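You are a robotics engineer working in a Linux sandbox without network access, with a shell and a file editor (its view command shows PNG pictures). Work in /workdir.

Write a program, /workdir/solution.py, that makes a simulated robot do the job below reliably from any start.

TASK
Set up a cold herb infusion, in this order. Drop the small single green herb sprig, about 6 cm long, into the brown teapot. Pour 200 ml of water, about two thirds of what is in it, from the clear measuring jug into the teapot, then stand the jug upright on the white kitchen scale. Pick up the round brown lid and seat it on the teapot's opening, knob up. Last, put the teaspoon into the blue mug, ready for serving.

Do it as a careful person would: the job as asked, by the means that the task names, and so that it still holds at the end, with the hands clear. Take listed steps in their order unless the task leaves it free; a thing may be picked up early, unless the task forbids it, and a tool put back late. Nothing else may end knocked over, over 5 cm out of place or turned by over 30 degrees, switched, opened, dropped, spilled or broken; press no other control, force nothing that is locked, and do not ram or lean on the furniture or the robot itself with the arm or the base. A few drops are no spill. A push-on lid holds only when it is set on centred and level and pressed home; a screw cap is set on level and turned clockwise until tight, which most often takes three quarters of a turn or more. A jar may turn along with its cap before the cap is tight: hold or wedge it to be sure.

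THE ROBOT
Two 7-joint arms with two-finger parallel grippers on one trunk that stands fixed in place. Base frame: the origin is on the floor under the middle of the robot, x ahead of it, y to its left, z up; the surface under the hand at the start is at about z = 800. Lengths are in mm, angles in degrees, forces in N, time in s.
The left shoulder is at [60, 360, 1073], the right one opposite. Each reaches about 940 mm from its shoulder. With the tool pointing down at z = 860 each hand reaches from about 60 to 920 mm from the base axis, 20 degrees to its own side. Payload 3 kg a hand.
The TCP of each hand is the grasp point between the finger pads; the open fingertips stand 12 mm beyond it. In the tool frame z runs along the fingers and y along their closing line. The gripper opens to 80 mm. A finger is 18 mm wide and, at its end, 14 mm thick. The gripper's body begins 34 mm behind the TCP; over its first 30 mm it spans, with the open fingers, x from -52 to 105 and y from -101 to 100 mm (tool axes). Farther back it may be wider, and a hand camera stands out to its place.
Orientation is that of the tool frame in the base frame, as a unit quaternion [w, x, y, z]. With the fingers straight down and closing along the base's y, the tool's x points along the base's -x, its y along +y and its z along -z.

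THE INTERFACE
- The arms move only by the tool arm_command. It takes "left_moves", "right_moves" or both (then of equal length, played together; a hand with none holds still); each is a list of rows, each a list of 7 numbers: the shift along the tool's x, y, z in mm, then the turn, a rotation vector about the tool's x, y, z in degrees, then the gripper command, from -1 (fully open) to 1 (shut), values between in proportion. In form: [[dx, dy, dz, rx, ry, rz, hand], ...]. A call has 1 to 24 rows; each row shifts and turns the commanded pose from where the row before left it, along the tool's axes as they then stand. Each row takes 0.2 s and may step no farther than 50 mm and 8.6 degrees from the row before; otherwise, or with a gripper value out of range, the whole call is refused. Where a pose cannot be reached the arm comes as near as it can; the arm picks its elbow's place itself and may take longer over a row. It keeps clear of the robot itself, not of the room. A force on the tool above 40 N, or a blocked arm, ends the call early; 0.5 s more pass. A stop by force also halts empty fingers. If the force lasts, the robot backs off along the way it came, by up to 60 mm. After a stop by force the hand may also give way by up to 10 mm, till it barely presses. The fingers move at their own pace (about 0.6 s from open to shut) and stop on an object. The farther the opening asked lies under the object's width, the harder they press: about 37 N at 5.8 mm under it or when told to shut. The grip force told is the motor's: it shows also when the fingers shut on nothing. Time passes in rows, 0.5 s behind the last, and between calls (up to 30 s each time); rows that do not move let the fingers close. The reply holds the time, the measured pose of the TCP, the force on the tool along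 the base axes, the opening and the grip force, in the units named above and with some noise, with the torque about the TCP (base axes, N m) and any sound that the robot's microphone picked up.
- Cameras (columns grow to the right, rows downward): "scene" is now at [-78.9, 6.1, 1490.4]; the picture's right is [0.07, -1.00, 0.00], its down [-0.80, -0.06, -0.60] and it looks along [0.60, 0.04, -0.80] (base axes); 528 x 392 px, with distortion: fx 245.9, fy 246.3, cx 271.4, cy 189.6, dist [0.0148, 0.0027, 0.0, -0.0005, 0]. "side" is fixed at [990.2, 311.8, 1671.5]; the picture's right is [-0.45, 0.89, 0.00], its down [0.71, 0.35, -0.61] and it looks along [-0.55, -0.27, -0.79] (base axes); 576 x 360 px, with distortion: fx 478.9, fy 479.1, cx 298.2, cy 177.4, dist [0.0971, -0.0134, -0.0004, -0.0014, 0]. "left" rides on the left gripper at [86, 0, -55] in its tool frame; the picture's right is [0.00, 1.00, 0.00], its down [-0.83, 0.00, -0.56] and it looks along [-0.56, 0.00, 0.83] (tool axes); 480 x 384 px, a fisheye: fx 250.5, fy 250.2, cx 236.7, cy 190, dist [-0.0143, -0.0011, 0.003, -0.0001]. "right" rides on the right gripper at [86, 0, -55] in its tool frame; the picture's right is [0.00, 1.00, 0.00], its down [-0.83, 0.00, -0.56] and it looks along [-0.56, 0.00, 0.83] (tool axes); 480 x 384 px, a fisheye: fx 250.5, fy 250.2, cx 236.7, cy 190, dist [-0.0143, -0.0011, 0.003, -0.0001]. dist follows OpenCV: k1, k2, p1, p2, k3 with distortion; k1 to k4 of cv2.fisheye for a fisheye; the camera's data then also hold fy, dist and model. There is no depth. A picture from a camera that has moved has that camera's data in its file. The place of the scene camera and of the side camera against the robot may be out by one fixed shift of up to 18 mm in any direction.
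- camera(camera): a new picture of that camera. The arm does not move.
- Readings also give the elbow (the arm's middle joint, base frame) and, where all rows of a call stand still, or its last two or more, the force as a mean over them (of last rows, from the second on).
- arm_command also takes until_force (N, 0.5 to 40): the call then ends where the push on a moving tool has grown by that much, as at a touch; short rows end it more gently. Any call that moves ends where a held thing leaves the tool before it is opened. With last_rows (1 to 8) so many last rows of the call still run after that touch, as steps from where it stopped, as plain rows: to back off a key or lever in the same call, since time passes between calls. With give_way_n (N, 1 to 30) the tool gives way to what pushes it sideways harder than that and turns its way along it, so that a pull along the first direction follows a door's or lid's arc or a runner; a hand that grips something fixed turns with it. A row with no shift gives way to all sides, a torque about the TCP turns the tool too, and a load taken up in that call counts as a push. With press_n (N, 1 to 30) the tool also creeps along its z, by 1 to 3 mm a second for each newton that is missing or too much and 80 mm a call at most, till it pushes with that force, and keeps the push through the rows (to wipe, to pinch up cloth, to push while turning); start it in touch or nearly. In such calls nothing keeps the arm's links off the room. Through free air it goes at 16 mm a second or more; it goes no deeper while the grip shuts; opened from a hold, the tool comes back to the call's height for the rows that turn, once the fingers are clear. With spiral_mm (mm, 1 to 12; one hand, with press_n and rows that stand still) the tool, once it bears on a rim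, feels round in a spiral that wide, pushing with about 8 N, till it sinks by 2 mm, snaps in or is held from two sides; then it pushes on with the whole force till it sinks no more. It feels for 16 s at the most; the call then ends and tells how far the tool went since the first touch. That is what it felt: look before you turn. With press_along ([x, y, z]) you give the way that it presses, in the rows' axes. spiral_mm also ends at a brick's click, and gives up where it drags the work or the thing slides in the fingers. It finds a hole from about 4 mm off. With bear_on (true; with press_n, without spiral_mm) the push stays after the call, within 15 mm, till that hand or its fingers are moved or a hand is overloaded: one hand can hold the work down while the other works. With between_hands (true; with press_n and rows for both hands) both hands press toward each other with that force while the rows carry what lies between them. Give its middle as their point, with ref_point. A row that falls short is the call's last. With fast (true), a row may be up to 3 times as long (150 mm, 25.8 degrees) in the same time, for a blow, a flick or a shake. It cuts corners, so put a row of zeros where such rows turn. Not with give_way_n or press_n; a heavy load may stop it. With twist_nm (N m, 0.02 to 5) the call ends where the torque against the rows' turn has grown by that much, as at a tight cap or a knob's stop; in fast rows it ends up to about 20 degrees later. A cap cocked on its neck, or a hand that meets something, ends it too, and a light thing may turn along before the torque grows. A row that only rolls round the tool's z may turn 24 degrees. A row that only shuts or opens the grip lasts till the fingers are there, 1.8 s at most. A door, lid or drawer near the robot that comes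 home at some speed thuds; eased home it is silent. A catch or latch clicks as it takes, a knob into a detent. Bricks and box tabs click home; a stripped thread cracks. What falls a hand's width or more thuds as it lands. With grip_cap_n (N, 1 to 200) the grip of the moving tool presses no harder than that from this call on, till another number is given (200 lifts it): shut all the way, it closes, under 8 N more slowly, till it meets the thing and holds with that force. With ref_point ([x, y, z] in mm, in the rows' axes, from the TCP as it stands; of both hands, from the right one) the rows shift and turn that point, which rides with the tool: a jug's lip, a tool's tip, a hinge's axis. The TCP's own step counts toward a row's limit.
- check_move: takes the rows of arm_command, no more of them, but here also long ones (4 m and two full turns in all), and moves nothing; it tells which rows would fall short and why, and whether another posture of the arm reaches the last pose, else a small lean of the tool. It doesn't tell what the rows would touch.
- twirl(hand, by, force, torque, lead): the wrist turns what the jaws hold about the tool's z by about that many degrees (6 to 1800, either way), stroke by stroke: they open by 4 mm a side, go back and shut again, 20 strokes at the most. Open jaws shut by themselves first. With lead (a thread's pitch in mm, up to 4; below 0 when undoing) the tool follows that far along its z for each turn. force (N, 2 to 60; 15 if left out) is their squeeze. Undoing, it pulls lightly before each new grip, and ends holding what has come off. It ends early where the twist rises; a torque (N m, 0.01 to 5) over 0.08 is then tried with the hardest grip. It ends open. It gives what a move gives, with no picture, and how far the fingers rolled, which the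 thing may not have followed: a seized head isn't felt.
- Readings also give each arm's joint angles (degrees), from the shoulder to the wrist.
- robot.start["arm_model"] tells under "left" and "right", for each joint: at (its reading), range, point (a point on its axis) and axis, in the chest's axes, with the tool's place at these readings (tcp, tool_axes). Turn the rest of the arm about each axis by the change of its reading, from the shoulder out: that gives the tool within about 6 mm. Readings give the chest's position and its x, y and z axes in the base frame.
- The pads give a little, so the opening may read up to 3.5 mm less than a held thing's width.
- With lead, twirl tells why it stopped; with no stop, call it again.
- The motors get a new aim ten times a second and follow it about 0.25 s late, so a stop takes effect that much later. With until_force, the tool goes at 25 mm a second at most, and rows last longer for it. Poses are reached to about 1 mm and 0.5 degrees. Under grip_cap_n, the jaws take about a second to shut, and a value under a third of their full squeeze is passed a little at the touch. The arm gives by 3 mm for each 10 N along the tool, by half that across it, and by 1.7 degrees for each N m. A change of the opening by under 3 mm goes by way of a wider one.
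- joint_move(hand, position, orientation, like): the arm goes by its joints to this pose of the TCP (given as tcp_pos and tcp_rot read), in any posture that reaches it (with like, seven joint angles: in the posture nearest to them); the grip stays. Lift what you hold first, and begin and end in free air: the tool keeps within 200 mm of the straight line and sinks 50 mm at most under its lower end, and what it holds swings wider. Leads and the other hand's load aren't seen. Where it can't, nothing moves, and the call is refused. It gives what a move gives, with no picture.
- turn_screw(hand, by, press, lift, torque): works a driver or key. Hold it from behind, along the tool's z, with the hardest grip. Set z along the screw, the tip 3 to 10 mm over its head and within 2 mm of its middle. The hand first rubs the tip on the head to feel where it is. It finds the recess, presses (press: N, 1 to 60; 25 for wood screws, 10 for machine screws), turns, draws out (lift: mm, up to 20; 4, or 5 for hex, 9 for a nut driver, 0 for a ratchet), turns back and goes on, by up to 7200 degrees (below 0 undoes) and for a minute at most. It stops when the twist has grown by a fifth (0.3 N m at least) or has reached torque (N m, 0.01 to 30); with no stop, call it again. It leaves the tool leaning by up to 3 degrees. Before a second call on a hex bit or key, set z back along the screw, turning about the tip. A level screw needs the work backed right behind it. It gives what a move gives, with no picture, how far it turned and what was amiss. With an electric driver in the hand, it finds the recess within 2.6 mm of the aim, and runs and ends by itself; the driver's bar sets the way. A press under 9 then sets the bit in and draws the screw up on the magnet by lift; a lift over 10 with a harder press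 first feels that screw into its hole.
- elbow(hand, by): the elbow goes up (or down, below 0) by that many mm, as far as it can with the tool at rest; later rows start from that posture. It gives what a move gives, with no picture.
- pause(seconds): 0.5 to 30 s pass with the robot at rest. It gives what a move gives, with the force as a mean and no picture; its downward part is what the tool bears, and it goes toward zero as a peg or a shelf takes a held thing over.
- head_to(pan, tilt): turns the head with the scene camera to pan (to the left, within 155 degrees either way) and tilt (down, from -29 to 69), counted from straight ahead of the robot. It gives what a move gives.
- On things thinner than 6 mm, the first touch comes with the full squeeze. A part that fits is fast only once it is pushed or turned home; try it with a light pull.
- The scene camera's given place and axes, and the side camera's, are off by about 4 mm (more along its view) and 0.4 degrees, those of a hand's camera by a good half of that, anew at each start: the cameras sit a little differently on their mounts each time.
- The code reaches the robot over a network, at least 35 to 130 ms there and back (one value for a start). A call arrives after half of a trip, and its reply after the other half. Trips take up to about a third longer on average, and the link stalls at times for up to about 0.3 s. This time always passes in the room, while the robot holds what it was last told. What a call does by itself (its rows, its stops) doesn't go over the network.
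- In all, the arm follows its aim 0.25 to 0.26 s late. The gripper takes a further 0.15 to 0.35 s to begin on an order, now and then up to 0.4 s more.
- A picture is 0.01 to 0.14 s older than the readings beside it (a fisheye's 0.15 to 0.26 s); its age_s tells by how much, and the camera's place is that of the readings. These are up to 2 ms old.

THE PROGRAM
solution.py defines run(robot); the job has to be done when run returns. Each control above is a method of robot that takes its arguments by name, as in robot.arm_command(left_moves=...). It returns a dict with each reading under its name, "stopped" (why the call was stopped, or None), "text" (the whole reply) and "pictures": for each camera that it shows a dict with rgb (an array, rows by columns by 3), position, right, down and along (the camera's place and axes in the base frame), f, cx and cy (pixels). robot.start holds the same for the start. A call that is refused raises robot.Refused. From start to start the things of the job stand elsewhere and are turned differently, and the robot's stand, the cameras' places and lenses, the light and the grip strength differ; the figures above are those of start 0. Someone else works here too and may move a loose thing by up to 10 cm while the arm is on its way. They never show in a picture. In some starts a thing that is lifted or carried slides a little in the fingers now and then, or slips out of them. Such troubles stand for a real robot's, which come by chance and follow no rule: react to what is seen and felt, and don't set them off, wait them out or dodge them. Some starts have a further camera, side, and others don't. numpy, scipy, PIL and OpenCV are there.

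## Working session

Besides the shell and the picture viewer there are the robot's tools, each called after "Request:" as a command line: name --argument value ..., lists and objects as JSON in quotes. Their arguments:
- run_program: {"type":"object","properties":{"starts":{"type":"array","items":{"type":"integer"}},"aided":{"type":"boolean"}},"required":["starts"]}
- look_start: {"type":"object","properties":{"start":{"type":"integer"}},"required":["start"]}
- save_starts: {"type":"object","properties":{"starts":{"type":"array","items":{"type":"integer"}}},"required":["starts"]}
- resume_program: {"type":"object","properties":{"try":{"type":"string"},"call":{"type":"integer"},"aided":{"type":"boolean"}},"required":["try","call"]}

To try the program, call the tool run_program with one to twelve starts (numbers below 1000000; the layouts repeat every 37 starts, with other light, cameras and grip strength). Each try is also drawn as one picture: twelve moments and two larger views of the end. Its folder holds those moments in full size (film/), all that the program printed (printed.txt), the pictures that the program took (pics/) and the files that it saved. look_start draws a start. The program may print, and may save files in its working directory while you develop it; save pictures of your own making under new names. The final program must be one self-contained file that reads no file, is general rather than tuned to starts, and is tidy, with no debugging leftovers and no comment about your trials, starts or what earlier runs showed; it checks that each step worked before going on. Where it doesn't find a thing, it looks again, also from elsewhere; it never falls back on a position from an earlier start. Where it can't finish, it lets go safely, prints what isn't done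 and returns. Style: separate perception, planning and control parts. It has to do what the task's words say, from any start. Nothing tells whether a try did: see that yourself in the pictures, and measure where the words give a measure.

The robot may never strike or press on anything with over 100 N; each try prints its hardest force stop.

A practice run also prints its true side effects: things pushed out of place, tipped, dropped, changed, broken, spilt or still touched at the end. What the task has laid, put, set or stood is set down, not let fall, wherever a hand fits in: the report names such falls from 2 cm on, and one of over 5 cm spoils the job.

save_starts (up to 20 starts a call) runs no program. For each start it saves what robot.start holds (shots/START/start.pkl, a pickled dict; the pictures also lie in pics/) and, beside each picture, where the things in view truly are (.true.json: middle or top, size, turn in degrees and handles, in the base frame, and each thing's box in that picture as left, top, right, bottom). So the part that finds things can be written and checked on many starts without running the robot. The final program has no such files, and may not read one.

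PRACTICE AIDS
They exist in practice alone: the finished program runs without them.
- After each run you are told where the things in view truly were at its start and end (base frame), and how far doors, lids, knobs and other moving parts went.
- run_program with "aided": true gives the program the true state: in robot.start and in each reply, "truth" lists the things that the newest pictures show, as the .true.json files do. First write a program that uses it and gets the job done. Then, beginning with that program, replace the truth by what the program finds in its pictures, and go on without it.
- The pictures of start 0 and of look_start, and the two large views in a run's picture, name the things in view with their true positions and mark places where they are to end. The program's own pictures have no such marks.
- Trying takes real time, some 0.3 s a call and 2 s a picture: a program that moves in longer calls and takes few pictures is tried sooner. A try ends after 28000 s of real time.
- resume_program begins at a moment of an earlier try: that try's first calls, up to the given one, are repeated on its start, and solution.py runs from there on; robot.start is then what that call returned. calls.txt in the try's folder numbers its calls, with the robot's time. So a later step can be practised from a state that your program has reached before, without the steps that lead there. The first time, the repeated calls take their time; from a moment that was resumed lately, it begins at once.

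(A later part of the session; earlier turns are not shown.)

Request:
run_program --starts '[101,102,103,104,105,106,107,108,109,110]'

```text
start 101: the program ran to its end; ended at 232 s after 155 calls; force stops 0; side effects: measuring jug tipped; spilled 297 ml or g; something was spilt; picture: runs/030_start101/film.png
truly, at the start (base frame, mm): marjoram sprig middle [436.0, 292.0, 806.0], turned 104.0 degrees; teapot middle [696.0, 50.0, 859.0], turned 0.0 degrees; measuring jug middle [682.0, 217.0, 872.0], turned -9.0 degrees; kitchen scale pan top [578.0, 450.0, 818.0], turned -90.0 degrees; teapot lid middle [491.0, 138.0, 820.0], turned -90.0 degrees; teaspoon middle [642.0, -141.0, 807.0], turned 91.0 degrees; mug middle [520.0, -227.0, 847.0], turned 2.0 degrees; kitchen scale tare button middle [474.0, 395.0, 819.0], slid to -0.0 (shut 0.0, open 2.0); bottle cap middle [758.0, 455.0, 913.0], turned 3.0 degrees; lemon sign middle [844.0, 310.0, 928.0], turned -84.0 degrees; bottle cap middle [803.0, 399.0, 913.0], turned 162.0 degrees; kitchen scale middle [560.0, 450.0, 809.0], turned -90.0 degrees; dropper cap middle [755.0, 497.0, 875.0], turned -117.0 degrees; ramekin middle [810.0, -200.0, 823.0], turned -90.0 degrees; rose jar clasp middle [804.0, 212.0, 910.0], turned to 9.0 degrees (shut 184.0, open 9.0)
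truly, at the end (base frame, mm): marjoram sprig middle [703.0, 44.0, 814.0], turned 101.0 degrees; teapot middle [696.0, 50.0, 859.0], turned 0.0 degrees; measuring jug middle [593.0, 295.0, 866.0], turned 52.0 degrees; kitchen scale pan top [578.0, 450.0, 818.0], turned -90.0 degrees; teapot lid middle [491.0, 138.0, 820.0], turned -90.0 degrees; teaspoon middle [642.0, -141.0, 807.0], turned 91.0 degrees; mug middle [520.0, -227.0, 847.0], turned 2.0 degrees; kitchen scale tare button middle [474.0, 395.0, 819.0], slid to -0.0 (shut 0.0, open 2.0); kitchen scale middle [560.0, 450.0, 809.0], turned -90.0 degrees; bottle cap middle [758.0, 455.0, 913.0], turned 3.0 degrees; flour scoop middle [610.0, -405.0, 821.0], turned 174.0 degrees; dropper cap middle [755.0, 497.0, 875.0], turned -117.0 degrees; bottle cap middle [803.0, 399.0, 913.0], turned 162.0 degrees; bottle cap middle [797.0, 441.0, 894.0], turned 108.0 degrees; dropper cap middle [783.0, 522.0, 875.0], turned -134.0 degrees; dropper cap middle [795.0, 480.0, 875.0], turned 73.0 degrees
truly, parts that move: kitchen scale tare button slides from 0 (shut) to 2 (open) mm: -0 at the start, -0 to -0 on the way, -0 at the end; rose jar clasp turns from 184 (shut) to 9 (open) degrees: 9 at the start, 9 to 9 on the way, 9 at the end; chamomile jar clasp turns from 184 (shut) to 9 (open) degrees: 9 at the start, 9 to 9 on the way, 9 at the end; rose jar lid turns from 0 (shut) to 221 (open) degrees: 221 at the start, 221 to 221 on the way, 221 at the end; bottle drawer slides from 0 (shut) to 310 (open) mm: 0 at the start, 0 to 0 on the way, 0 at the end
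Setback: the jug is no longer in the hand.
Stopping: cannot find the jug. Not done: 200 ml of water into the teapot and the jug onto the scale; the lid onto the teapot; the teaspoon into the mug.

start 102: the program ran to its end; ended at 494 s after 276 calls; force stops 0; side effects: none; picture: runs/030_start102/film.png
truly, at the start (base frame, mm): marjoram sprig middle [456.0, 108.0, 806.0], turned 79.0 degrees; teapot middle [646.0, 50.0, 859.0], turned 0.0 degrees; measuring jug middle [450.0, 251.0, 872.0], turned -87.0 degrees; kitchen scale pan top [528.0, 450.0, 818.0], turned -90.0 degrees; teapot lid middle [432.0, -17.0, 820.0], turned 73.0 degrees; teaspoon middle [562.0, -193.0, 807.0], turned -179.0 degrees; mug middle [554.0, -291.0, 847.0], turned -7.0 degrees; lemon sign middle [794.0, 310.0, 928.0], turned -84.0 degrees; ramekin middle [760.0, -200.0, 823.0], turned -90.0 degrees; rose jar clasp middle [754.0, 212.0, 910.0], turned to 9.0 degrees (shut 184.0, open 9.0); flour scoop middle [560.0, -405.0, 821.0], turned 174.0 degrees; rose sign middle [833.0, 222.0, 929.0], turned -90.0 degrees
truly, at the end (base frame, mm): marjoram sprig middle [617.0, 43.0, 831.0], turned -81.0 degrees; teapot middle [646.0, 50.0, 859.0], turned 0.0 degrees; measuring jug middle [531.0, 435.0, 890.0], turned -84.0 degrees; kitchen scale pan top [528.0, 450.0, 818.0], turned -90.0 degrees; teapot lid middle [646.0, 50.0, 930.0], turned 78.0 degrees; teaspoon middle [523.0, -284.0, 867.0], turned -35.0 degrees; mug middle [554.0, -291.0, 847.0], turned -7.0 degrees; bottle cap middle [708.0, 455.0, 913.0], turned 3.0 degrees; dropper cap middle [705.0, 497.0, 875.0], turned -117.0 degrees; kitchen scale middle [510.0, 450.0, 809.0], turned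 -90.0 degrees; bottle cap middle [753.0, 399.0, 913.0], turned 162.0 degrees; kitchen scale tare button middle [424.0, 395.0, 819.0], slid to -0.0 (shut 0.0, open 2.0); flour scoop middle [560.0, -405.0, 821.0], turned 174.0 degrees; bottle cap middle [747.0, 441.0, 894.0], turned 108.0 degrees; dropper cap middle [745.0, 480.0, 875.0], turned 73.0 degrees; dropper cap middle [733.0, 522.0, 875.0], turned -134.0 degrees
truly, parts that move: rose jar clasp turns from 184 (shut) to 9 (open) degrees: 9 at the start, 9 to 9 on the way, 9 at the end; kitchen scale tare button slides from 0 (shut) to 2 (open) mm: -0 at the start, -0 to -0 on the way, -0 at the end; chamomile jar clasp turns from 184 (shut) to 9 (open) degrees: 9 at the start, 9 to 9 on the way, 9 at the end; rose jar lid turns from 0 (shut) to 221 (open) degrees: 221 at the start, 221 to 221 on the way, 221 at the end; bottle drawer slides from 0 (shut) to 310 (open) mm: 0 at the start, 0 to 0 on the way, 0 at the end; packing drawer slides from 0 (shut) to 310 (open) mm: 0 at the start, 0 to 0 on the way, 0 at the end
The scale shows 260 g: about 200 ml have left the jug.
All four steps are done.

start 103: the program ran to its end; ended at 899 s after 503 calls; force stops 0; side effects: spilled 47 ml or g; something was spilt; picture: runs/030_start103/film.png
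truly, at the start (base frame, mm): marjoram sprig middle [355.0, 164.0, 806.0], turned -136.0 degrees; teapot middle [596.0, 50.0, 859.0], turned 0.0 degrees; measuring jug middle [587.0, 258.0, 872.0], turned 17.0 degrees; kitchen scale pan top [478.0, 450.0, 818.0], turned -90.0 degrees; teapot lid middle [384.0, 36.0, 820.0], turned -149.0 degrees; teaspoon middle [466.0, -163.0, 807.0], turned 46.0 degrees; mug middle [574.0, -293.0, 847.0], turned -12.0 degrees; bottle cap middle [658.0, 455.0, 913.0], turned 3.0 degrees; lemon sign middle [744.0, 310.0, 928.0], turned -84.0 degrees; bottle cap middle [703.0, 399.0, 913.0], turned 162.0 degrees; dropper cap middle [655.0, 497.0, 875.0], turned -117.0 degrees; bottle cap middle [697.0, 441.0, 894.0], turned 108.0 degrees; rose jar clasp middle [704.0, 212.0, 910.0], turned to 9.0 degrees (shut 184.0, open 9.0); dropper cap middle [695.0, 480.0, 875.0], turned 73.0 degrees; dropper cap middle [745.0, 398.0, 875.0], turned 160.0 degrees; oil bottle middle [658.0, 455.0, 863.0], turned 3.0 degrees
truly, at the end (base frame, mm): marjoram sprig middle [590.0, 72.0, 828.0], turned -25.0 degrees; teapot middle [596.0, 50.0, 859.0], turned 0.0 degrees; measuring jug middle [492.0, 462.0, 890.0], turned 39.0 degrees; kitchen scale pan top [478.0, 450.0, 818.0], turned -90.0 degrees; teapot lid middle [600.0, 50.0, 929.0], turned -149.0 degrees; teaspoon middle [562.0, -279.0, 865.0], turned -118.0 degrees; mug middle [574.0, -293.0, 847.0], turned -12.0 degrees; bottle cap middle [658.0, 455.0, 913.0], turned 3.0 degrees; dropper cap middle [655.0, 497.0, 875.0], turned -117.0 degrees; bottle cap middle [703.0, 399.0, 913.0], turned 162.0 degrees; bottle cap middle [697.0, 441.0, 894.0], turned 108.0 degrees; lemon sign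 middle [744.0, 310.0, 928.0], turned -84.0 degrees; dropper cap middle [695.0, 480.0, 875.0], turned 73.0 degrees; dropper cap middle [683.0, 522.0, 875.0], turned -134.0 degrees; flour scoop middle [510.0, -405.0, 821.0], turned 174.0 degrees; oil bottle middle [658.0, 455.0, 863.0], turned 3.0 degrees
truly, parts that move: rose jar clasp turns from 184 (shut) to 9 (open) degrees: 9 at the start, 9 to 9 on the way, 9 at the end; kitchen scale tare button slides from 0 (shut) to 2 (open) mm: -0 at the start, -0 to -0 on the way, -0 at the end; chamomile jar clasp turns from 184 (shut) to 9 (open) degrees: 9 at the start, 9 to 9 on the way, 9 at the end; rose jar lid turns from 0 (shut) to 221 (open) degrees: 221 at the start, 221 to 221 on the way, 221 at the end; bottle drawer slides from 0 (shut) to 310 (open) mm: 0 at the start, 0 to 0 on the way, 0 at the end; packing drawer slides from 0 (shut) to 310 (open) mm: 0 at the start, 0 to 0 on the way, 0 at the end
Setback: the sprig is 70 mm from where it was.
Setback: the jug has slid down in the fingers.
The scale shows 310 g: about 150 ml have left the jug.
The scale shows 283 g: about 177 ml have left the jug.
The scale shows 273 g: about 187 ml have left the jug.
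All four steps are done.

start 104: the program ran to its end; ended at 395 s after 231 calls; force stops 0; side effects: none; picture: runs/030_start104/film.png
truly, at the start (base frame, mm): marjoram sprig middle [416.0, -152.0, 806.0], turned -101.0 degrees; teapot middle [646.0, -50.0, 859.0], turned 0.0 degrees; measuring jug middle [610.0, 137.0, 872.0], turned -68.0 degrees; kitchen scale pan top [528.0, 350.0, 818.0], turned -90.0 degrees; teapot lid middle [436.0, 88.0, 820.0], turned 52.0 degrees; teaspoon middle [485.0, -333.0, 807.0], turned 79.0 degrees; mug middle [608.0, -209.0, 847.0], turned -29.0 degrees; lemon sign middle [794.0, 210.0, 928.0], turned -84.0 degrees; bottle cap middle [753.0, 299.0, 913.0], turned 162.0 degrees; rose sign middle [833.0, 122.0, 929.0], turned -90.0 degrees; bottle cap middle [707.0, 355.0, 913.0], turned 3.0 degrees; rose jar clasp middle [754.0, 112.0, 910.0], turned to 9.0 degrees (shut 184.0, open 9.0); bottle cap middle [747.0, 341.0, 894.0], turned 108.0 degrees; dropper cap middle [795.0, 298.0, 875.0], turned 160.0 degrees; bottle cap middle [822.0, 331.0, 913.0], turned 175.0 degrees; dropper cap middle [705.0, 397.0, 875.0], turned -117.0 degrees
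truly, at the end (base frame, mm): marjoram sprig middle [661.0, -74.0, 834.0], turned -95.0 degrees; teapot middle [646.0, -50.0, 859.0], turned 0.0 degrees; measuring jug middle [521.0, 341.0, 890.0], turned -132.0 degrees; kitchen scale pan top [528.0, 350.0, 818.0], turned -90.0 degrees; teapot lid middle [649.0, -53.0, 929.0], turned 51.0 degrees; teaspoon middle [597.0, -186.0, 867.0], turned -122.0 degrees; mug middle [608.0, -209.0, 847.0], turned -29.0 degrees; bottle cap middle [707.0, 355.0, 913.0], turned 3.0 degrees; dropper cap middle [705.0, 397.0, 875.0], turned -117.0 degrees; dropper cap middle [733.0, 422.0, 875.0], turned -134.0 degrees; kitchen scale middle [510.0, 350.0, 809.0], turned -90.0 degrees; dropper cap middle [745.0, 380.0, 875.0], turned 73.0 degrees; flour scoop middle [560.0, -505.0, 821.0], turned 174.0 degrees; bottle cap middle [747.0, 341.0, 894.0], turned 108.0 degrees; kitchen scale tare button middle [424.0, 295.0, 819.0], slid to -0.0 (shut 0.0, open 2.0); bottle cap middle [753.0, 299.0, 913.0], turned 162.0 degrees
truly, parts that move: rose jar clasp turns from 184 (shut) to 9 (open) degrees: 9 at the start, 9 to 9 on the way, 9 at the end; kitchen scale tare button slides from 0 (shut) to 2 (open) mm: -0 at the start, -0 to -0 on the way, -0 at the end; chamomile jar clasp turns from 184 (shut) to 9 (open) degrees: 9 at the start, 9 to 9 on the way, 9 at the end; lavender jar clasp turns from 184 (shut) to 9 (open) degrees: 9 at the start, 9 to 9 on the way, 9 at the end; bottle drawer slides from 0 (shut) to 310 (open) mm: 0 at the start, 0 to 0 on the way, 0 at the end; packing drawer slides from 0 (shut) to 310 (open) mm: 0 at the start, 0 to 0 on the way, 0 at the end; rose jar lid turns from 0 (shut) to 221 (open) degrees: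 221 at the start, 221 to 221 on the way, 221 at the end
The scale shows 258 g: about 202 ml have left the jug.
All four steps are done.

start 105: the program ran to its end; ended at 410 s after 236 calls; force stops 0; side effects: none; picture: runs/030_start105/film.png
truly, at the start (base frame, mm): marjoram sprig middle [493.0, 147.0, 806.0], turned 106.0 degrees; teapot middle [696.0, 0.0, 859.0], turned 0.0 degrees; measuring jug middle [663.0, 197.0, 872.0], turned -95.0 degrees; kitchen scale pan top [578.0, 400.0, 818.0], turned -90.0 degrees; teapot lid middle [506.0, -54.0, 820.0], turned -170.0 degrees; teaspoon middle [503.0, -155.0, 807.0], turned -8.0 degrees; mug middle [521.0, -290.0, 847.0], turned 47.0 degrees; lemon sign middle [844.0, 260.0, 928.0], turned -84.0 degrees; rose jar clasp middle [804.0, 162.0, 910.0], turned to 9.0 degrees (shut 184.0, open 9.0); rose sign middle [883.0, 172.0, 929.0], turned -90.0 degrees; bottle cap middle [803.0, 349.0, 913.0], turned 162.0 degrees; bottle cap middle [758.0, 405.0, 913.0], turned 3.0 degrees; flour scoop middle [610.0, -455.0, 821.0], turned 174.0 degrees; ramekin middle [810.0, -250.0, 823.0], turned -90.0 degrees; bottle cap middle [797.0, 391.0, 894.0], turned 108.0 degrees; dropper cap middle [755.0, 447.0, 875.0], turned -117.0 degrees
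truly, at the end (base frame, mm): marjoram sprig middle [697.0, 16.0, 834.0], turned -121.0 degrees; teapot middle [696.0, 0.0, 859.0], turned 0.0 degrees; measuring jug middle [576.0, 385.0, 890.0], turned -107.0 degrees; kitchen scale pan top [578.0, 400.0, 818.0], turned -90.0 degrees; teapot lid middle [700.0, 0.0, 929.0], turned -170.0 degrees; teaspoon middle [498.0, -297.0, 866.0], turned -15.0 degrees; mug middle [521.0, -290.0, 847.0], turned 47.0 degrees; kitchen scale tare button middle [474.0, 345.0, 819.0], slid to -0.0 (shut 0.0, open 2.0); kitchen scale middle [560.0, 400.0, 809.0], turned -90.0 degrees; bottle cap middle [758.0, 405.0, 913.0], turned 3.0 degrees; flour scoop middle [610.0, -455.0, 821.0], turned 174.0 degrees; dropper cap middle [755.0, 447.0, 875.0], turned -117.0 degrees; dropper cap middle [783.0, 472.0, 875.0], turned -134.0 degrees; dropper cap middle [795.0, 430.0, 875.0], turned 73.0 degrees; bottle cap middle [803.0, 349.0, 913.0], turned 162.0 degrees; bottle cap middle [797.0, 391.0, 894.0], turned 108.0 degrees
truly, parts that move: rose jar clasp turns from 184 (shut) to 9 (open) degrees: 9 at the start, 9 to 9 on the way, 9 at the end; kitchen scale tare button slides from 0 (shut) to 2 (open) mm: -0 at the start, -0 to -0 on the way, -0 at the end; chamomile jar clasp turns from 184 (shut) to 9 (open) degrees: 9 at the start, 9 to 9 on the way, 9 at the end; rose jar lid turns from 0 (shut) to 221 (open) degrees: 221 at the start, 221 to 221 on the way, 221 at the end; bottle drawer slides from 0 (shut) to 310 (open) mm: 0 at the start, 0 to 0 on the way, 0 at the end; packing drawer slides from 0 (shut) to 310 (open) mm: 0 at the start, 0 to 0 on the way, 0 at the end
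The scale shows 262 g: about 198 ml have left the jug.
All four steps are done.

start 106: the program ran to its end; ended at 495 s after 281 calls; force stops 0; side effects: none; picture: runs/030_start106/film.png
truly, at the start (base frame, mm): marjoram sprig middle [454.0, 80.0, 806.0], turned 114.0 degrees; teapot middle [696.0, 50.0, 859.0], turned 0.0 degrees; measuring jug middle [651.0, 213.0, 872.0], turned 170.0 degrees; kitchen scale pan top [578.0, 450.0, 818.0], turned -90.0 degrees; teapot lid middle [488.0, -18.0, 820.0], turned 3.0 degrees; teaspoon middle [603.0, -180.0, 807.0], turned 117.0 degrees; mug middle [492.0, -212.0, 847.0], turned 95.0 degrees; lemon sign middle [844.0, 310.0, 928.0], turned -84.0 degrees; rose jar clasp middle [804.0, 212.0, 910.0], turned to 9.0 degrees (shut 184.0, open 9.0); bottle cap middle [758.0, 455.0, 913.0], turned 3.0 degrees; bottle cap middle [803.0, 399.0, 913.0], turned 162.0 degrees; rose sign middle [883.0, 222.0, 929.0], turned -90.0 degrees; bottle cap middle [797.0, 441.0, 894.0], turned 108.0 degrees; dropper cap middle [755.0, 497.0, 875.0], turned -117.0 degrees; dropper cap middle [845.0, 398.0, 875.0], turned 160.0 degrees; dropper cap middle [795.0, 480.0, 875.0], turned 73.0 degrees
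truly, at the end (base frame, mm): marjoram sprig middle [708.0, 58.0, 834.0], turned 97.0 degrees; teapot middle [697.0, 50.0, 859.0], turned 0.0 degrees; measuring jug middle [572.0, 435.0, 890.0], turned -121.0 degrees; kitchen scale pan top [578.0, 450.0, 818.0], turned -90.0 degrees; teapot lid middle [700.0, 48.0, 929.0], turned -27.0 degrees; teaspoon middle [482.0, -226.0, 866.0], turned -33.0 degrees; mug middle [492.0, -212.0, 847.0], turned 95.0 degrees; kitchen scale tare button middle [474.0, 395.0, 819.0], slid to -0.0 (shut 0.0, open 2.0); kitchen scale middle [560.0, 450.0, 809.0], turned -90.0 degrees; bottle cap middle [758.0, 455.0, 913.0], turned 3.0 degrees; flour scoop middle [610.0, -405.0, 821.0], turned 174.0 degrees; dropper cap middle [755.0, 497.0, 875.0], turned -117.0 degrees; bottle cap middle [803.0, 399.0, 913.0], turned 162.0 degrees; bottle cap middle [797.0, 441.0, 894.0], turned 108.0 degrees; dropper cap middle [783.0, 522.0, 875.0], turned -134.0 degrees; dropper cap middle [795.0, 480.0, 875.0], turned 73.0 degrees
truly, parts that move: rose jar clasp turns from 184 (shut) to 9 (open) degrees: 9 at the start, 9 to 9 on the way, 9 at the end; kitchen scale tare button slides from 0 (shut) to 2 (open) mm: -0 at the start, -0 to -0 on the way, -0 at the end; chamomile jar clasp turns from 184 (shut) to 9 (open) degrees: 9 at the start, 9 to 9 on the way, 9 at the end; rose jar lid turns from 0 (shut) to 221 (open) degrees: 221 at the start, 221 to 221 on the way, 221 at the end; bottle drawer slides from 0 (shut) to 310 (open) mm: 0 at the start, 0 to 0 on the way, 0 at the end; packing drawer slides from 0 (shut) to 310 (open) mm: 0 at the start, 0 to 0 on the way, 0 at the end
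The scale shows 258 g: about 202 ml have left the jug.
All four steps are done.

start 107: the program ran to its end; ended at 694 s after 443 calls; force stops 0; side effects: spilled 50 ml or g; measuring jug was dropped, not set down; something was spilt; picture: runs/030_start107/film.png
truly, at the start (base frame, mm): marjoram sprig middle [341.0, 218.0, 806.0], turned 91.0 degrees; teapot middle [596.0, 0.0, 859.0], turned 0.0 degrees; measuring jug middle [557.0, 184.0, 872.0], turned -87.0 degrees; kitchen scale pan top [478.0, 400.0, 818.0], turned -90.0 degrees; teapot lid middle [407.0, 16.0, 820.0], turned 83.0 degrees; teaspoon middle [377.0, -186.0, 807.0], turned -6.0 degrees; mug middle [489.0, -297.0, 847.0], turned 10.0 degrees; lemon sign middle [744.0, 260.0, 928.0], turned -84.0 degrees; bottle cap middle [703.0, 349.0, 913.0], turned 162.0 degrees; bottle cap middle [658.0, 405.0, 913.0], turned 3.0 degrees; rose sign middle [783.0, 172.0, 929.0], turned -90.0 degrees; bottle cap middle [697.0, 391.0, 894.0], turned 108.0 degrees; dropper cap middle [745.0, 348.0, 875.0], turned 160.0 degrees; rose jar clasp middle [704.0, 162.0, 910.0], turned to 9.0 degrees (shut 184.0, open 9.0); bottle cap middle [772.0, 381.0, 913.0], turned 175.0 degrees; dropper cap middle [695.0, 430.0, 875.0], turned 73.0 degrees
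truly, at the end (base frame, mm): marjoram sprig middle [602.0, -5.0, 814.0], turned 101.0 degrees; teapot middle [597.0, 1.0, 859.0], turned 0.0 degrees; measuring jug middle [593.0, -190.0, 872.0], turned -137.0 degrees; kitchen scale pan top [478.0, 400.0, 818.0], turned -90.0 degrees; teapot lid middle [407.0, 16.0, 820.0], turned 83.0 degrees; teaspoon middle [377.0, -186.0, 807.0], turned -6.0 degrees; mug middle [488.0, -297.0, 847.0], turned 11.0 degrees; bottle cap middle [658.0, 405.0, 913.0], turned 3.0 degrees; dropper cap middle [655.0, 447.0, 875.0], turned -117.0 degrees; dropper cap middle [683.0, 472.0, 875.0], turned -134.0 degrees; bottle cap middle [703.0, 349.0, 913.0], turned 162.0 degrees; dropper cap middle [695.0, 430.0, 875.0], turned 73.0 degrees; bottle cap middle [697.0, 391.0, 894.0], turned 108.0 degrees; oil bottle middle [732.0, 447.0, 904.0], turned -161.0 degrees; oil bottle middle [658.0, 405.0, 863.0], turned 3.0 degrees; flour scoop middle [510.0, -455.0, 821.0], turned 174.0 degrees
truly, parts that move: rose jar clasp turns from 184 (shut) to 9 (open) degrees: 9 at the start, 9 to 9 on the way, 9 at the end; kitchen scale tare button slides from 0 (shut) to 2 (open) mm: -0 at the start, -0 to -0 on the way, -0 at the end; chamomile jar clasp turns from 184 (shut) to 9 (open) degrees: 9 at the start, 9 to 9 on the way, 9 at the end; rose jar lid turns from 0 (shut) to 221 (open) degrees: 221 at the start, 221 to 221 on the way, 221 at the end; bottle drawer slides from 0 (shut) to 310 (open) mm: 0 at the start, 0 to 0 on the way, 0 at the end
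Setback: the fingers missed the sprig: they shut to 0.0 mm.
Setback: the jug is no longer in the hand.
Setback: the left arm stopped (it falls short of its pose).
Setback: the left arm stopped (it falls short of its pose).
Setback: the left arm stopped (it falls short of its pose).
Setback: the left arm stopped (it falls short of its pose).
Setback: the left arm stopped (it falls short of its pose).
Setback: the left arm stopped (it falls short of its pose).
Setback: the left arm stopped (it falls short of its pose).
Stopping: 8 attempts did not do it. Not done: 200 ml of water into the teapot and the jug onto the scale; the lid onto the teapot; the teaspoon into the mug.

start 108: the program ran to its end; ended at 622 s after 371 calls; force stops 0; side effects: none; picture: runs/030_start108/film.png
truly, at the start (base frame, mm): marjoram sprig middle [472.0, 259.0, 806.0], turned 155.0 degrees; teapot middle [696.0, 0.0, 859.0], turned 0.0 degrees; measuring jug middle [665.0, 193.0, 872.0], turned 38.0 degrees; kitchen scale pan top [578.0, 400.0, 818.0], turned -90.0 degrees; teapot lid middle [456.0, 167.0, 820.0], turned -85.0 degrees; teaspoon middle [475.0, -283.0, 807.0], turned 40.0 degrees; mug middle [680.0, -308.0, 847.0], turned -24.0 degrees; ramekin middle [810.0, -250.0, 823.0], turned -90.0 degrees; lemon sign middle [844.0, 260.0, 928.0], turned -84.0 degrees; flour scoop middle [610.0, -455.0, 821.0], turned 174.0 degrees; bottle cap middle [758.0, 405.0, 913.0], turned 3.0 degrees; bottle cap middle [950.0, -320.0, 906.0], turned -90.0 degrees; kitchen scale tare button middle [474.0, 345.0, 819.0], slid to -0.0 (shut 0.0, open 2.0); bottle cap middle [803.0, 349.0, 913.0], turned 162.0 degrees; dip dish middle [820.0, -380.0, 815.0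], turned -90.0 degrees; rose jar clasp middle [804.0, 162.0, 910.0], turned to 9.0 degrees (shut 184.0, open 9.0)
truly, at the end (base frame, mm): marjoram sprig middle [461.0, 223.0, 806.0], turned 39.0 degrees; teapot middle [696.0, 0.0, 859.0], turned 0.0 degrees; measuring jug middle [665.0, 193.0, 872.0], turned 38.0 degrees; kitchen scale pan top [578.0, 400.0, 818.0], turned -90.0 degrees; teapot lid middle [455.0, 165.0, 820.0], turned -83.0 degrees; teaspoon middle [475.0, -283.0, 807.0], turned 40.0 degrees; mug middle [680.0, -308.0, 847.0], turned -24.0 degrees; kitchen scale tare button middle [474.0, 345.0, 819.0], slid to -0.0 (shut 0.0, open 2.0); kitchen scale middle [560.0, 400.0, 809.0], turned -90.0 degrees; bottle cap middle [758.0, 405.0, 913.0], turned 3.0 degrees; flour scoop middle [610.0, -455.0, 821.0], turned 174.0 degrees; dropper cap middle [755.0, 447.0, 875.0], turned -117.0 degrees; dropper cap middle [783.0, 472.0, 875.0], turned -134.0 degrees; dropper cap middle [795.0, 430.0, 875.0], turned 73.0 degrees; bottle cap middle [803.0, 349.0, 913.0], turned 162.0 degrees; bottle cap middle [797.0, 391.0, 894.0], turned 108.0 degrees
truly, parts that move: kitchen scale tare button slides from 0 (shut) to 2 (open) mm: -0 at the start, -0 to -0 on the way, -0 at the end; rose jar clasp turns from 184 (shut) to 9 (open) degrees: 9 at the start, 9 to 9 on the way, 9 at the end; chamomile jar clasp turns from 184 (shut) to 9 (open) degrees: 9 at the start, 9 to 9 on the way, 9 at the end; rose jar lid turns from 0 (shut) to 221 (open) degrees: 221 at the start, 221 to 221 on the way, 221 at the end; bottle drawer slides from 0 (shut) to 310 (open) mm: 0 at the start, 0 to 0 on the way, 0 at the end
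Setback: the fingers missed the sprig: they shut to 0.2 mm.
Setback: the right arm stopped (it falls short of its pose).
Setback: the right arm stopped (it falls short of its pose).
Setback: the right arm stopped (it falls short of its pose).
Setback: the right arm stopped (it falls short of its pose).
Setback: the right arm stopped (it falls short of its pose).
Setback: the right arm stopped (it falls short of its pose).
Setback: the right arm stopped (it falls short of its pose).
Stopping: 8 attempts did not do it. Not done: the sprig into the teapot; 200 ml of water into the teapot and the jug onto the scale; the lid onto the teapot; the teaspoon into the mug.

start 109: the program ran to its end; ended at 502 s after 282 calls; force stops 0; side effects: none; picture: runs/030_start109/film.png
truly, at the start (base frame, mm): marjoram sprig middle [466.0, 140.0, 806.0], turned 162.0 degrees; teapot middle [696.0, 0.0, 859.0], turned 0.0 degrees; measuring jug middle [616.0, 204.0, 872.0], turned -21.0 degrees; kitchen scale pan top [578.0, 400.0, 818.0], turned -90.0 degrees; teapot lid middle [470.0, -46.0, 820.0], turned -115.0 degrees; teaspoon middle [641.0, -241.0, 807.0], turned -50.0 degrees; mug middle [489.0, -272.0, 847.0], turned 137.0 degrees; bottle cap middle [758.0, 405.0, 913.0], turned 3.0 degrees; lemon sign middle [844.0, 260.0, 928.0], turned -84.0 degrees; bottle cap middle [803.0, 349.0, 913.0], turned 162.0 degrees; dropper cap middle [755.0, 447.0, 875.0], turned -117.0 degrees; bottle cap middle [797.0, 391.0, 894.0], turned 108.0 degrees; dropper cap middle [795.0, 430.0, 875.0], turned 73.0 degrees; dropper cap middle [783.0, 472.0, 875.0], turned -134.0 degrees; dropper cap middle [845.0, 348.0, 875.0], turned 160.0 degrees; bottle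 cap middle [845.0, 409.0, 904.0], turned -161.0 degrees
truly, at the end (base frame, mm): marjoram sprig middle [673.0, 1.0, 834.0], turned -121.0 degrees; teapot middle [696.0, 0.0, 859.0], turned 0.0 degrees; measuring jug middle [573.0, 389.0, 890.0], turned -108.0 degrees; kitchen scale pan top [578.0, 400.0, 818.0], turned -90.0 degrees; teapot lid middle [700.0, -2.0, 929.0], turned -115.0 degrees; teaspoon middle [505.0, -273.0, 866.0], turned -104.0 degrees; mug middle [489.0, -272.0, 847.0], turned 137.0 degrees; kitchen scale tare button middle [474.0, 345.0, 819.0], slid to -0.0 (shut 0.0, open 2.0); kitchen scale middle [560.0, 400.0, 809.0], turned -90.0 degrees; bottle cap middle [758.0, 405.0, 913.0], turned 3.0 degrees; dropper cap middle [755.0, 447.0, 875.0], turned -117.0 degrees; flour scoop middle [610.0, -455.0, 821.0], turned 174.0 degrees; dropper cap middle [783.0, 472.0, 875.0], turned -134.0 degrees; dropper cap middle [795.0, 430.0, 875.0], turned 73.0 degrees; bottle cap middle [803.0, 349.0, 913.0], turned 162.0 degrees; bottle cap middle [797.0, 391.0, 894.0], turned 108.0 degrees
truly, parts that move: kitchen scale tare button slides from 0 (shut) to 2 (open) mm: -0 at the start, -0 to -0 on the way, -0 at the end; rose jar clasp turns from 184 (shut) to 9 (open) degrees: 9 at the start, 9 to 9 on the way, 9 at the end; chamomile jar clasp turns from 184 (shut) to 9 (open) degrees: 9 at the start, 9 to 9 on the way, 9 at the end; rose jar lid turns from 0 (shut) to 221 (open) degrees: 221 at the start, 221 to 221 on the way, 221 at the end; bottle drawer slides from 0 (shut) to 310 (open) mm: 0 at the start, 0 to 0 on the way, 0 at the end; packing drawer slides from 0 (shut) to 310 (open) mm: 0 at the start, 0 to 0 on the way, 0 at the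 end
The scale shows 257 g: about 203 ml have left the jug.
All four steps are done.

start 110: the program ran to its end; ended at 502 s after 276 calls; force stops 0; side effects: none; picture: runs/030_start110/film.png
truly, at the start (base frame, mm): marjoram sprig middle [386.0, 281.0, 806.0], turned 128.0 degrees; teapot middle [596.0, 50.0, 859.0], turned 0.0 degrees; measuring jug middle [571.0, 239.0, 872.0], turned 76.0 degrees; kitchen scale pan top [478.0, 450.0, 818.0], turned -90.0 degrees; teapot lid middle [394.0, 33.0, 820.0], turned -119.0 degrees; teaspoon middle [359.0, -194.0, 807.0], turned 64.0 degrees; mug middle [497.0, -134.0, 847.0], turned -89.0 degrees; lemon sign middle [744.0, 310.0, 928.0], turned -84.0 degrees; bottle cap middle [657.0, 455.0, 913.0], turned 3.0 degrees; bottle cap middle [703.0, 399.0, 913.0], turned 162.0 degrees; rose sign middle [783.0, 223.0, 929.0], turned -90.0 degrees; bottle cap middle [697.0, 441.0, 894.0], turned 108.0 degrees; dropper cap middle [655.0, 497.0, 875.0], turned -117.0 degrees; rose jar clasp middle [704.0, 212.0, 910.0], turned to 9.0 degrees (shut 184.0, open 9.0); dropper cap middle [745.0, 398.0, 875.0], turned 160.0 degrees; dropper cap middle [695.0, 480.0, 875.0], turned 73.0 degrees
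truly, at the end (base frame, mm): marjoram sprig middle [609.0, 37.0, 832.0], turned 159.0 degrees; teapot middle [596.0, 50.0, 859.0], turned 0.0 degrees; measuring jug middle [482.0, 463.0, 890.0], turned 76.0 degrees; kitchen scale pan top [478.0, 450.0, 818.0], turned -90.0 degrees; teapot lid middle [598.0, 49.0, 929.0], turned -119.0 degrees; teaspoon middle [496.0, -98.0, 869.0], turned -92.0 degrees; mug middle [497.0, -134.0, 847.0], turned -89.0 degrees; bottle cap middle [657.0, 455.0, 913.0], turned 3.0 degrees; dropper cap middle [655.0, 497.0, 875.0], turned -117.0 degrees; bottle cap middle [703.0, 399.0, 913.0], turned 162.0 degrees; bottle cap middle [697.0, 441.0, 894.0], turned 108.0 degrees; lemon sign middle [744.0, 310.0, 928.0], turned -84.0 degrees; dropper cap middle [695.0, 480.0, 875.0], turned 73.0 degrees; dropper cap middle [683.0, 523.0, 875.0], turned -134.0 degrees; oil bottle middle [657.0, 455.0, 863.0], turned 3.0 degrees; flour scoop middle [510.0, -405.0, 821.0], turned 174.0 degrees
truly, parts that move: rose jar clasp turns from 184 (shut) to 9 (open) degrees: 9 at the start, 9 to 9 on the way, 9 at the end; kitchen scale tare button slides from 0 (shut) to 2 (open) mm: -0 at the start, -0 to -0 on the way, -0 at the end; chamomile jar clasp turns from 184 (shut) to 9 (open) degrees: 9 at the start, 9 to 9 on the way, 9 at the end; rose jar lid turns from 0 (shut) to 221 (open) degrees: 221 at the start, 221 to 221 on the way, 221 at the end; bottle drawer slides from 0 (shut) to 310 (open) mm: 0 at the start, 0 to 0 on the way, 0 at the end; packing drawer slides from 0 (shut) to 310 (open) mm: 0 at the start, 0 to 0 on the way, 0 at the end
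The scale shows 257 g: about 203 ml have left the jug.
All four steps are done.
```

View /workdir/runs/030_start101/film.png

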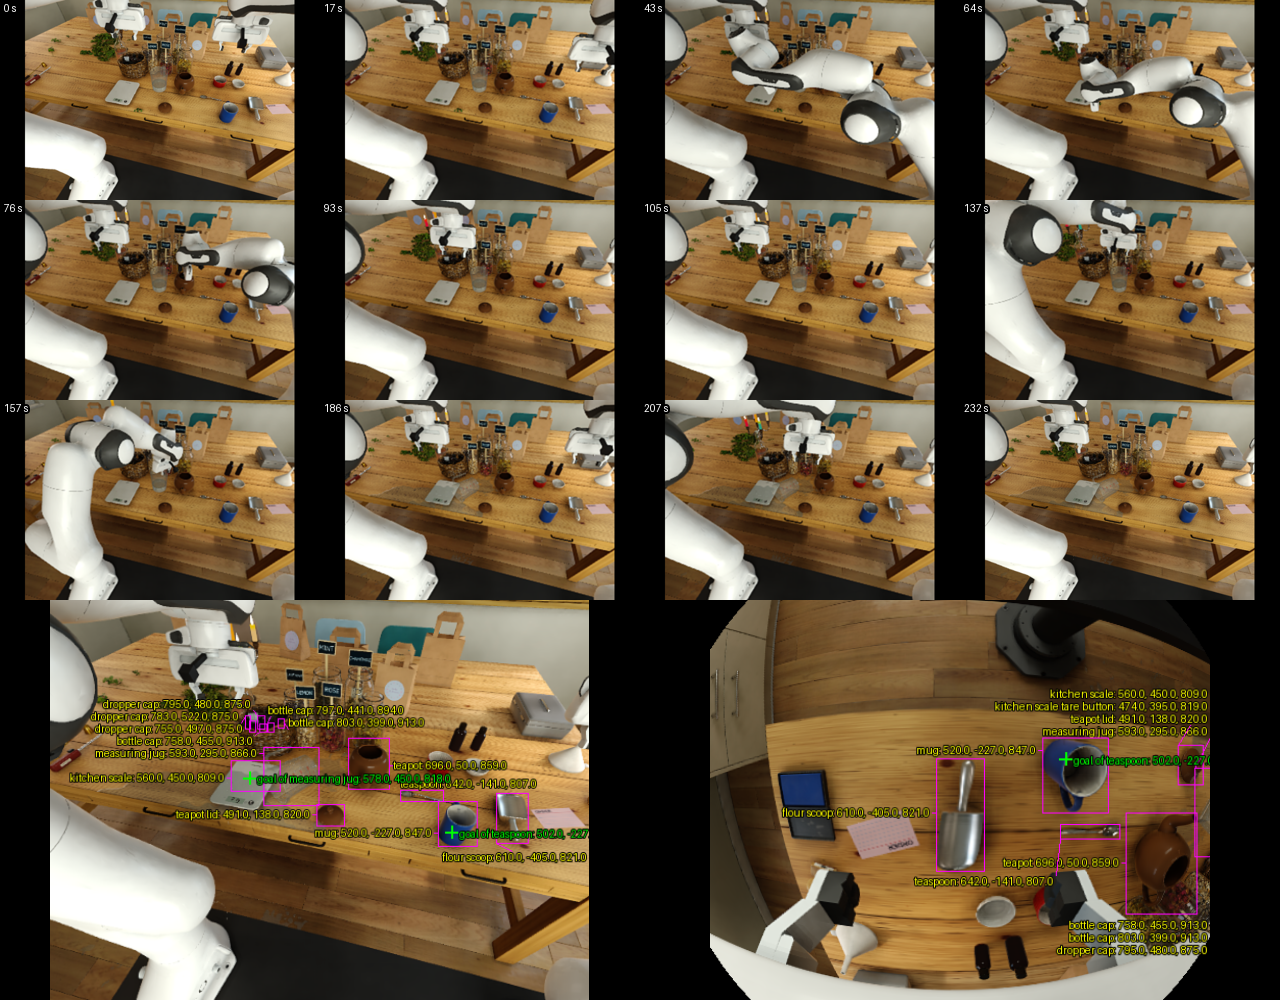

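```bash
cd /workdir && ls runs/030_start101 && tail -30 runs/030_start101/calls.txt
```

```text
calls.txt
film
film.png
pics
printed.txt
solution.py
126 191.9 s arm_command
127 192.9 s pause
128 193.0 s camera
129 195.4 s arm_command
130 206.5 s arm_command
131 207.6 s pause
132 207.6 s camera
133 208.6 s arm_command
134 209.7 s pause
135 209.8 s camera
136 211.8 s arm_command
137 212.8 s pause
138 212.9 s camera
139 214.0 s arm_command
140 215.1 s pause
141 215.1 s camera
142 216.9 s arm_command
143 219.8 s arm_command
144 220.9 s pause
145 220.9 s camera
146 222.7 s arm_command
147 223.8 s pause
148 223.8 s camera
149 225.8 s arm_command
150 226.8 s pause
151 226.9 s camera
152 228.1 s arm_command
153 229.1 s pause
154 229.2 s camera
155 231.7 s arm_command
```

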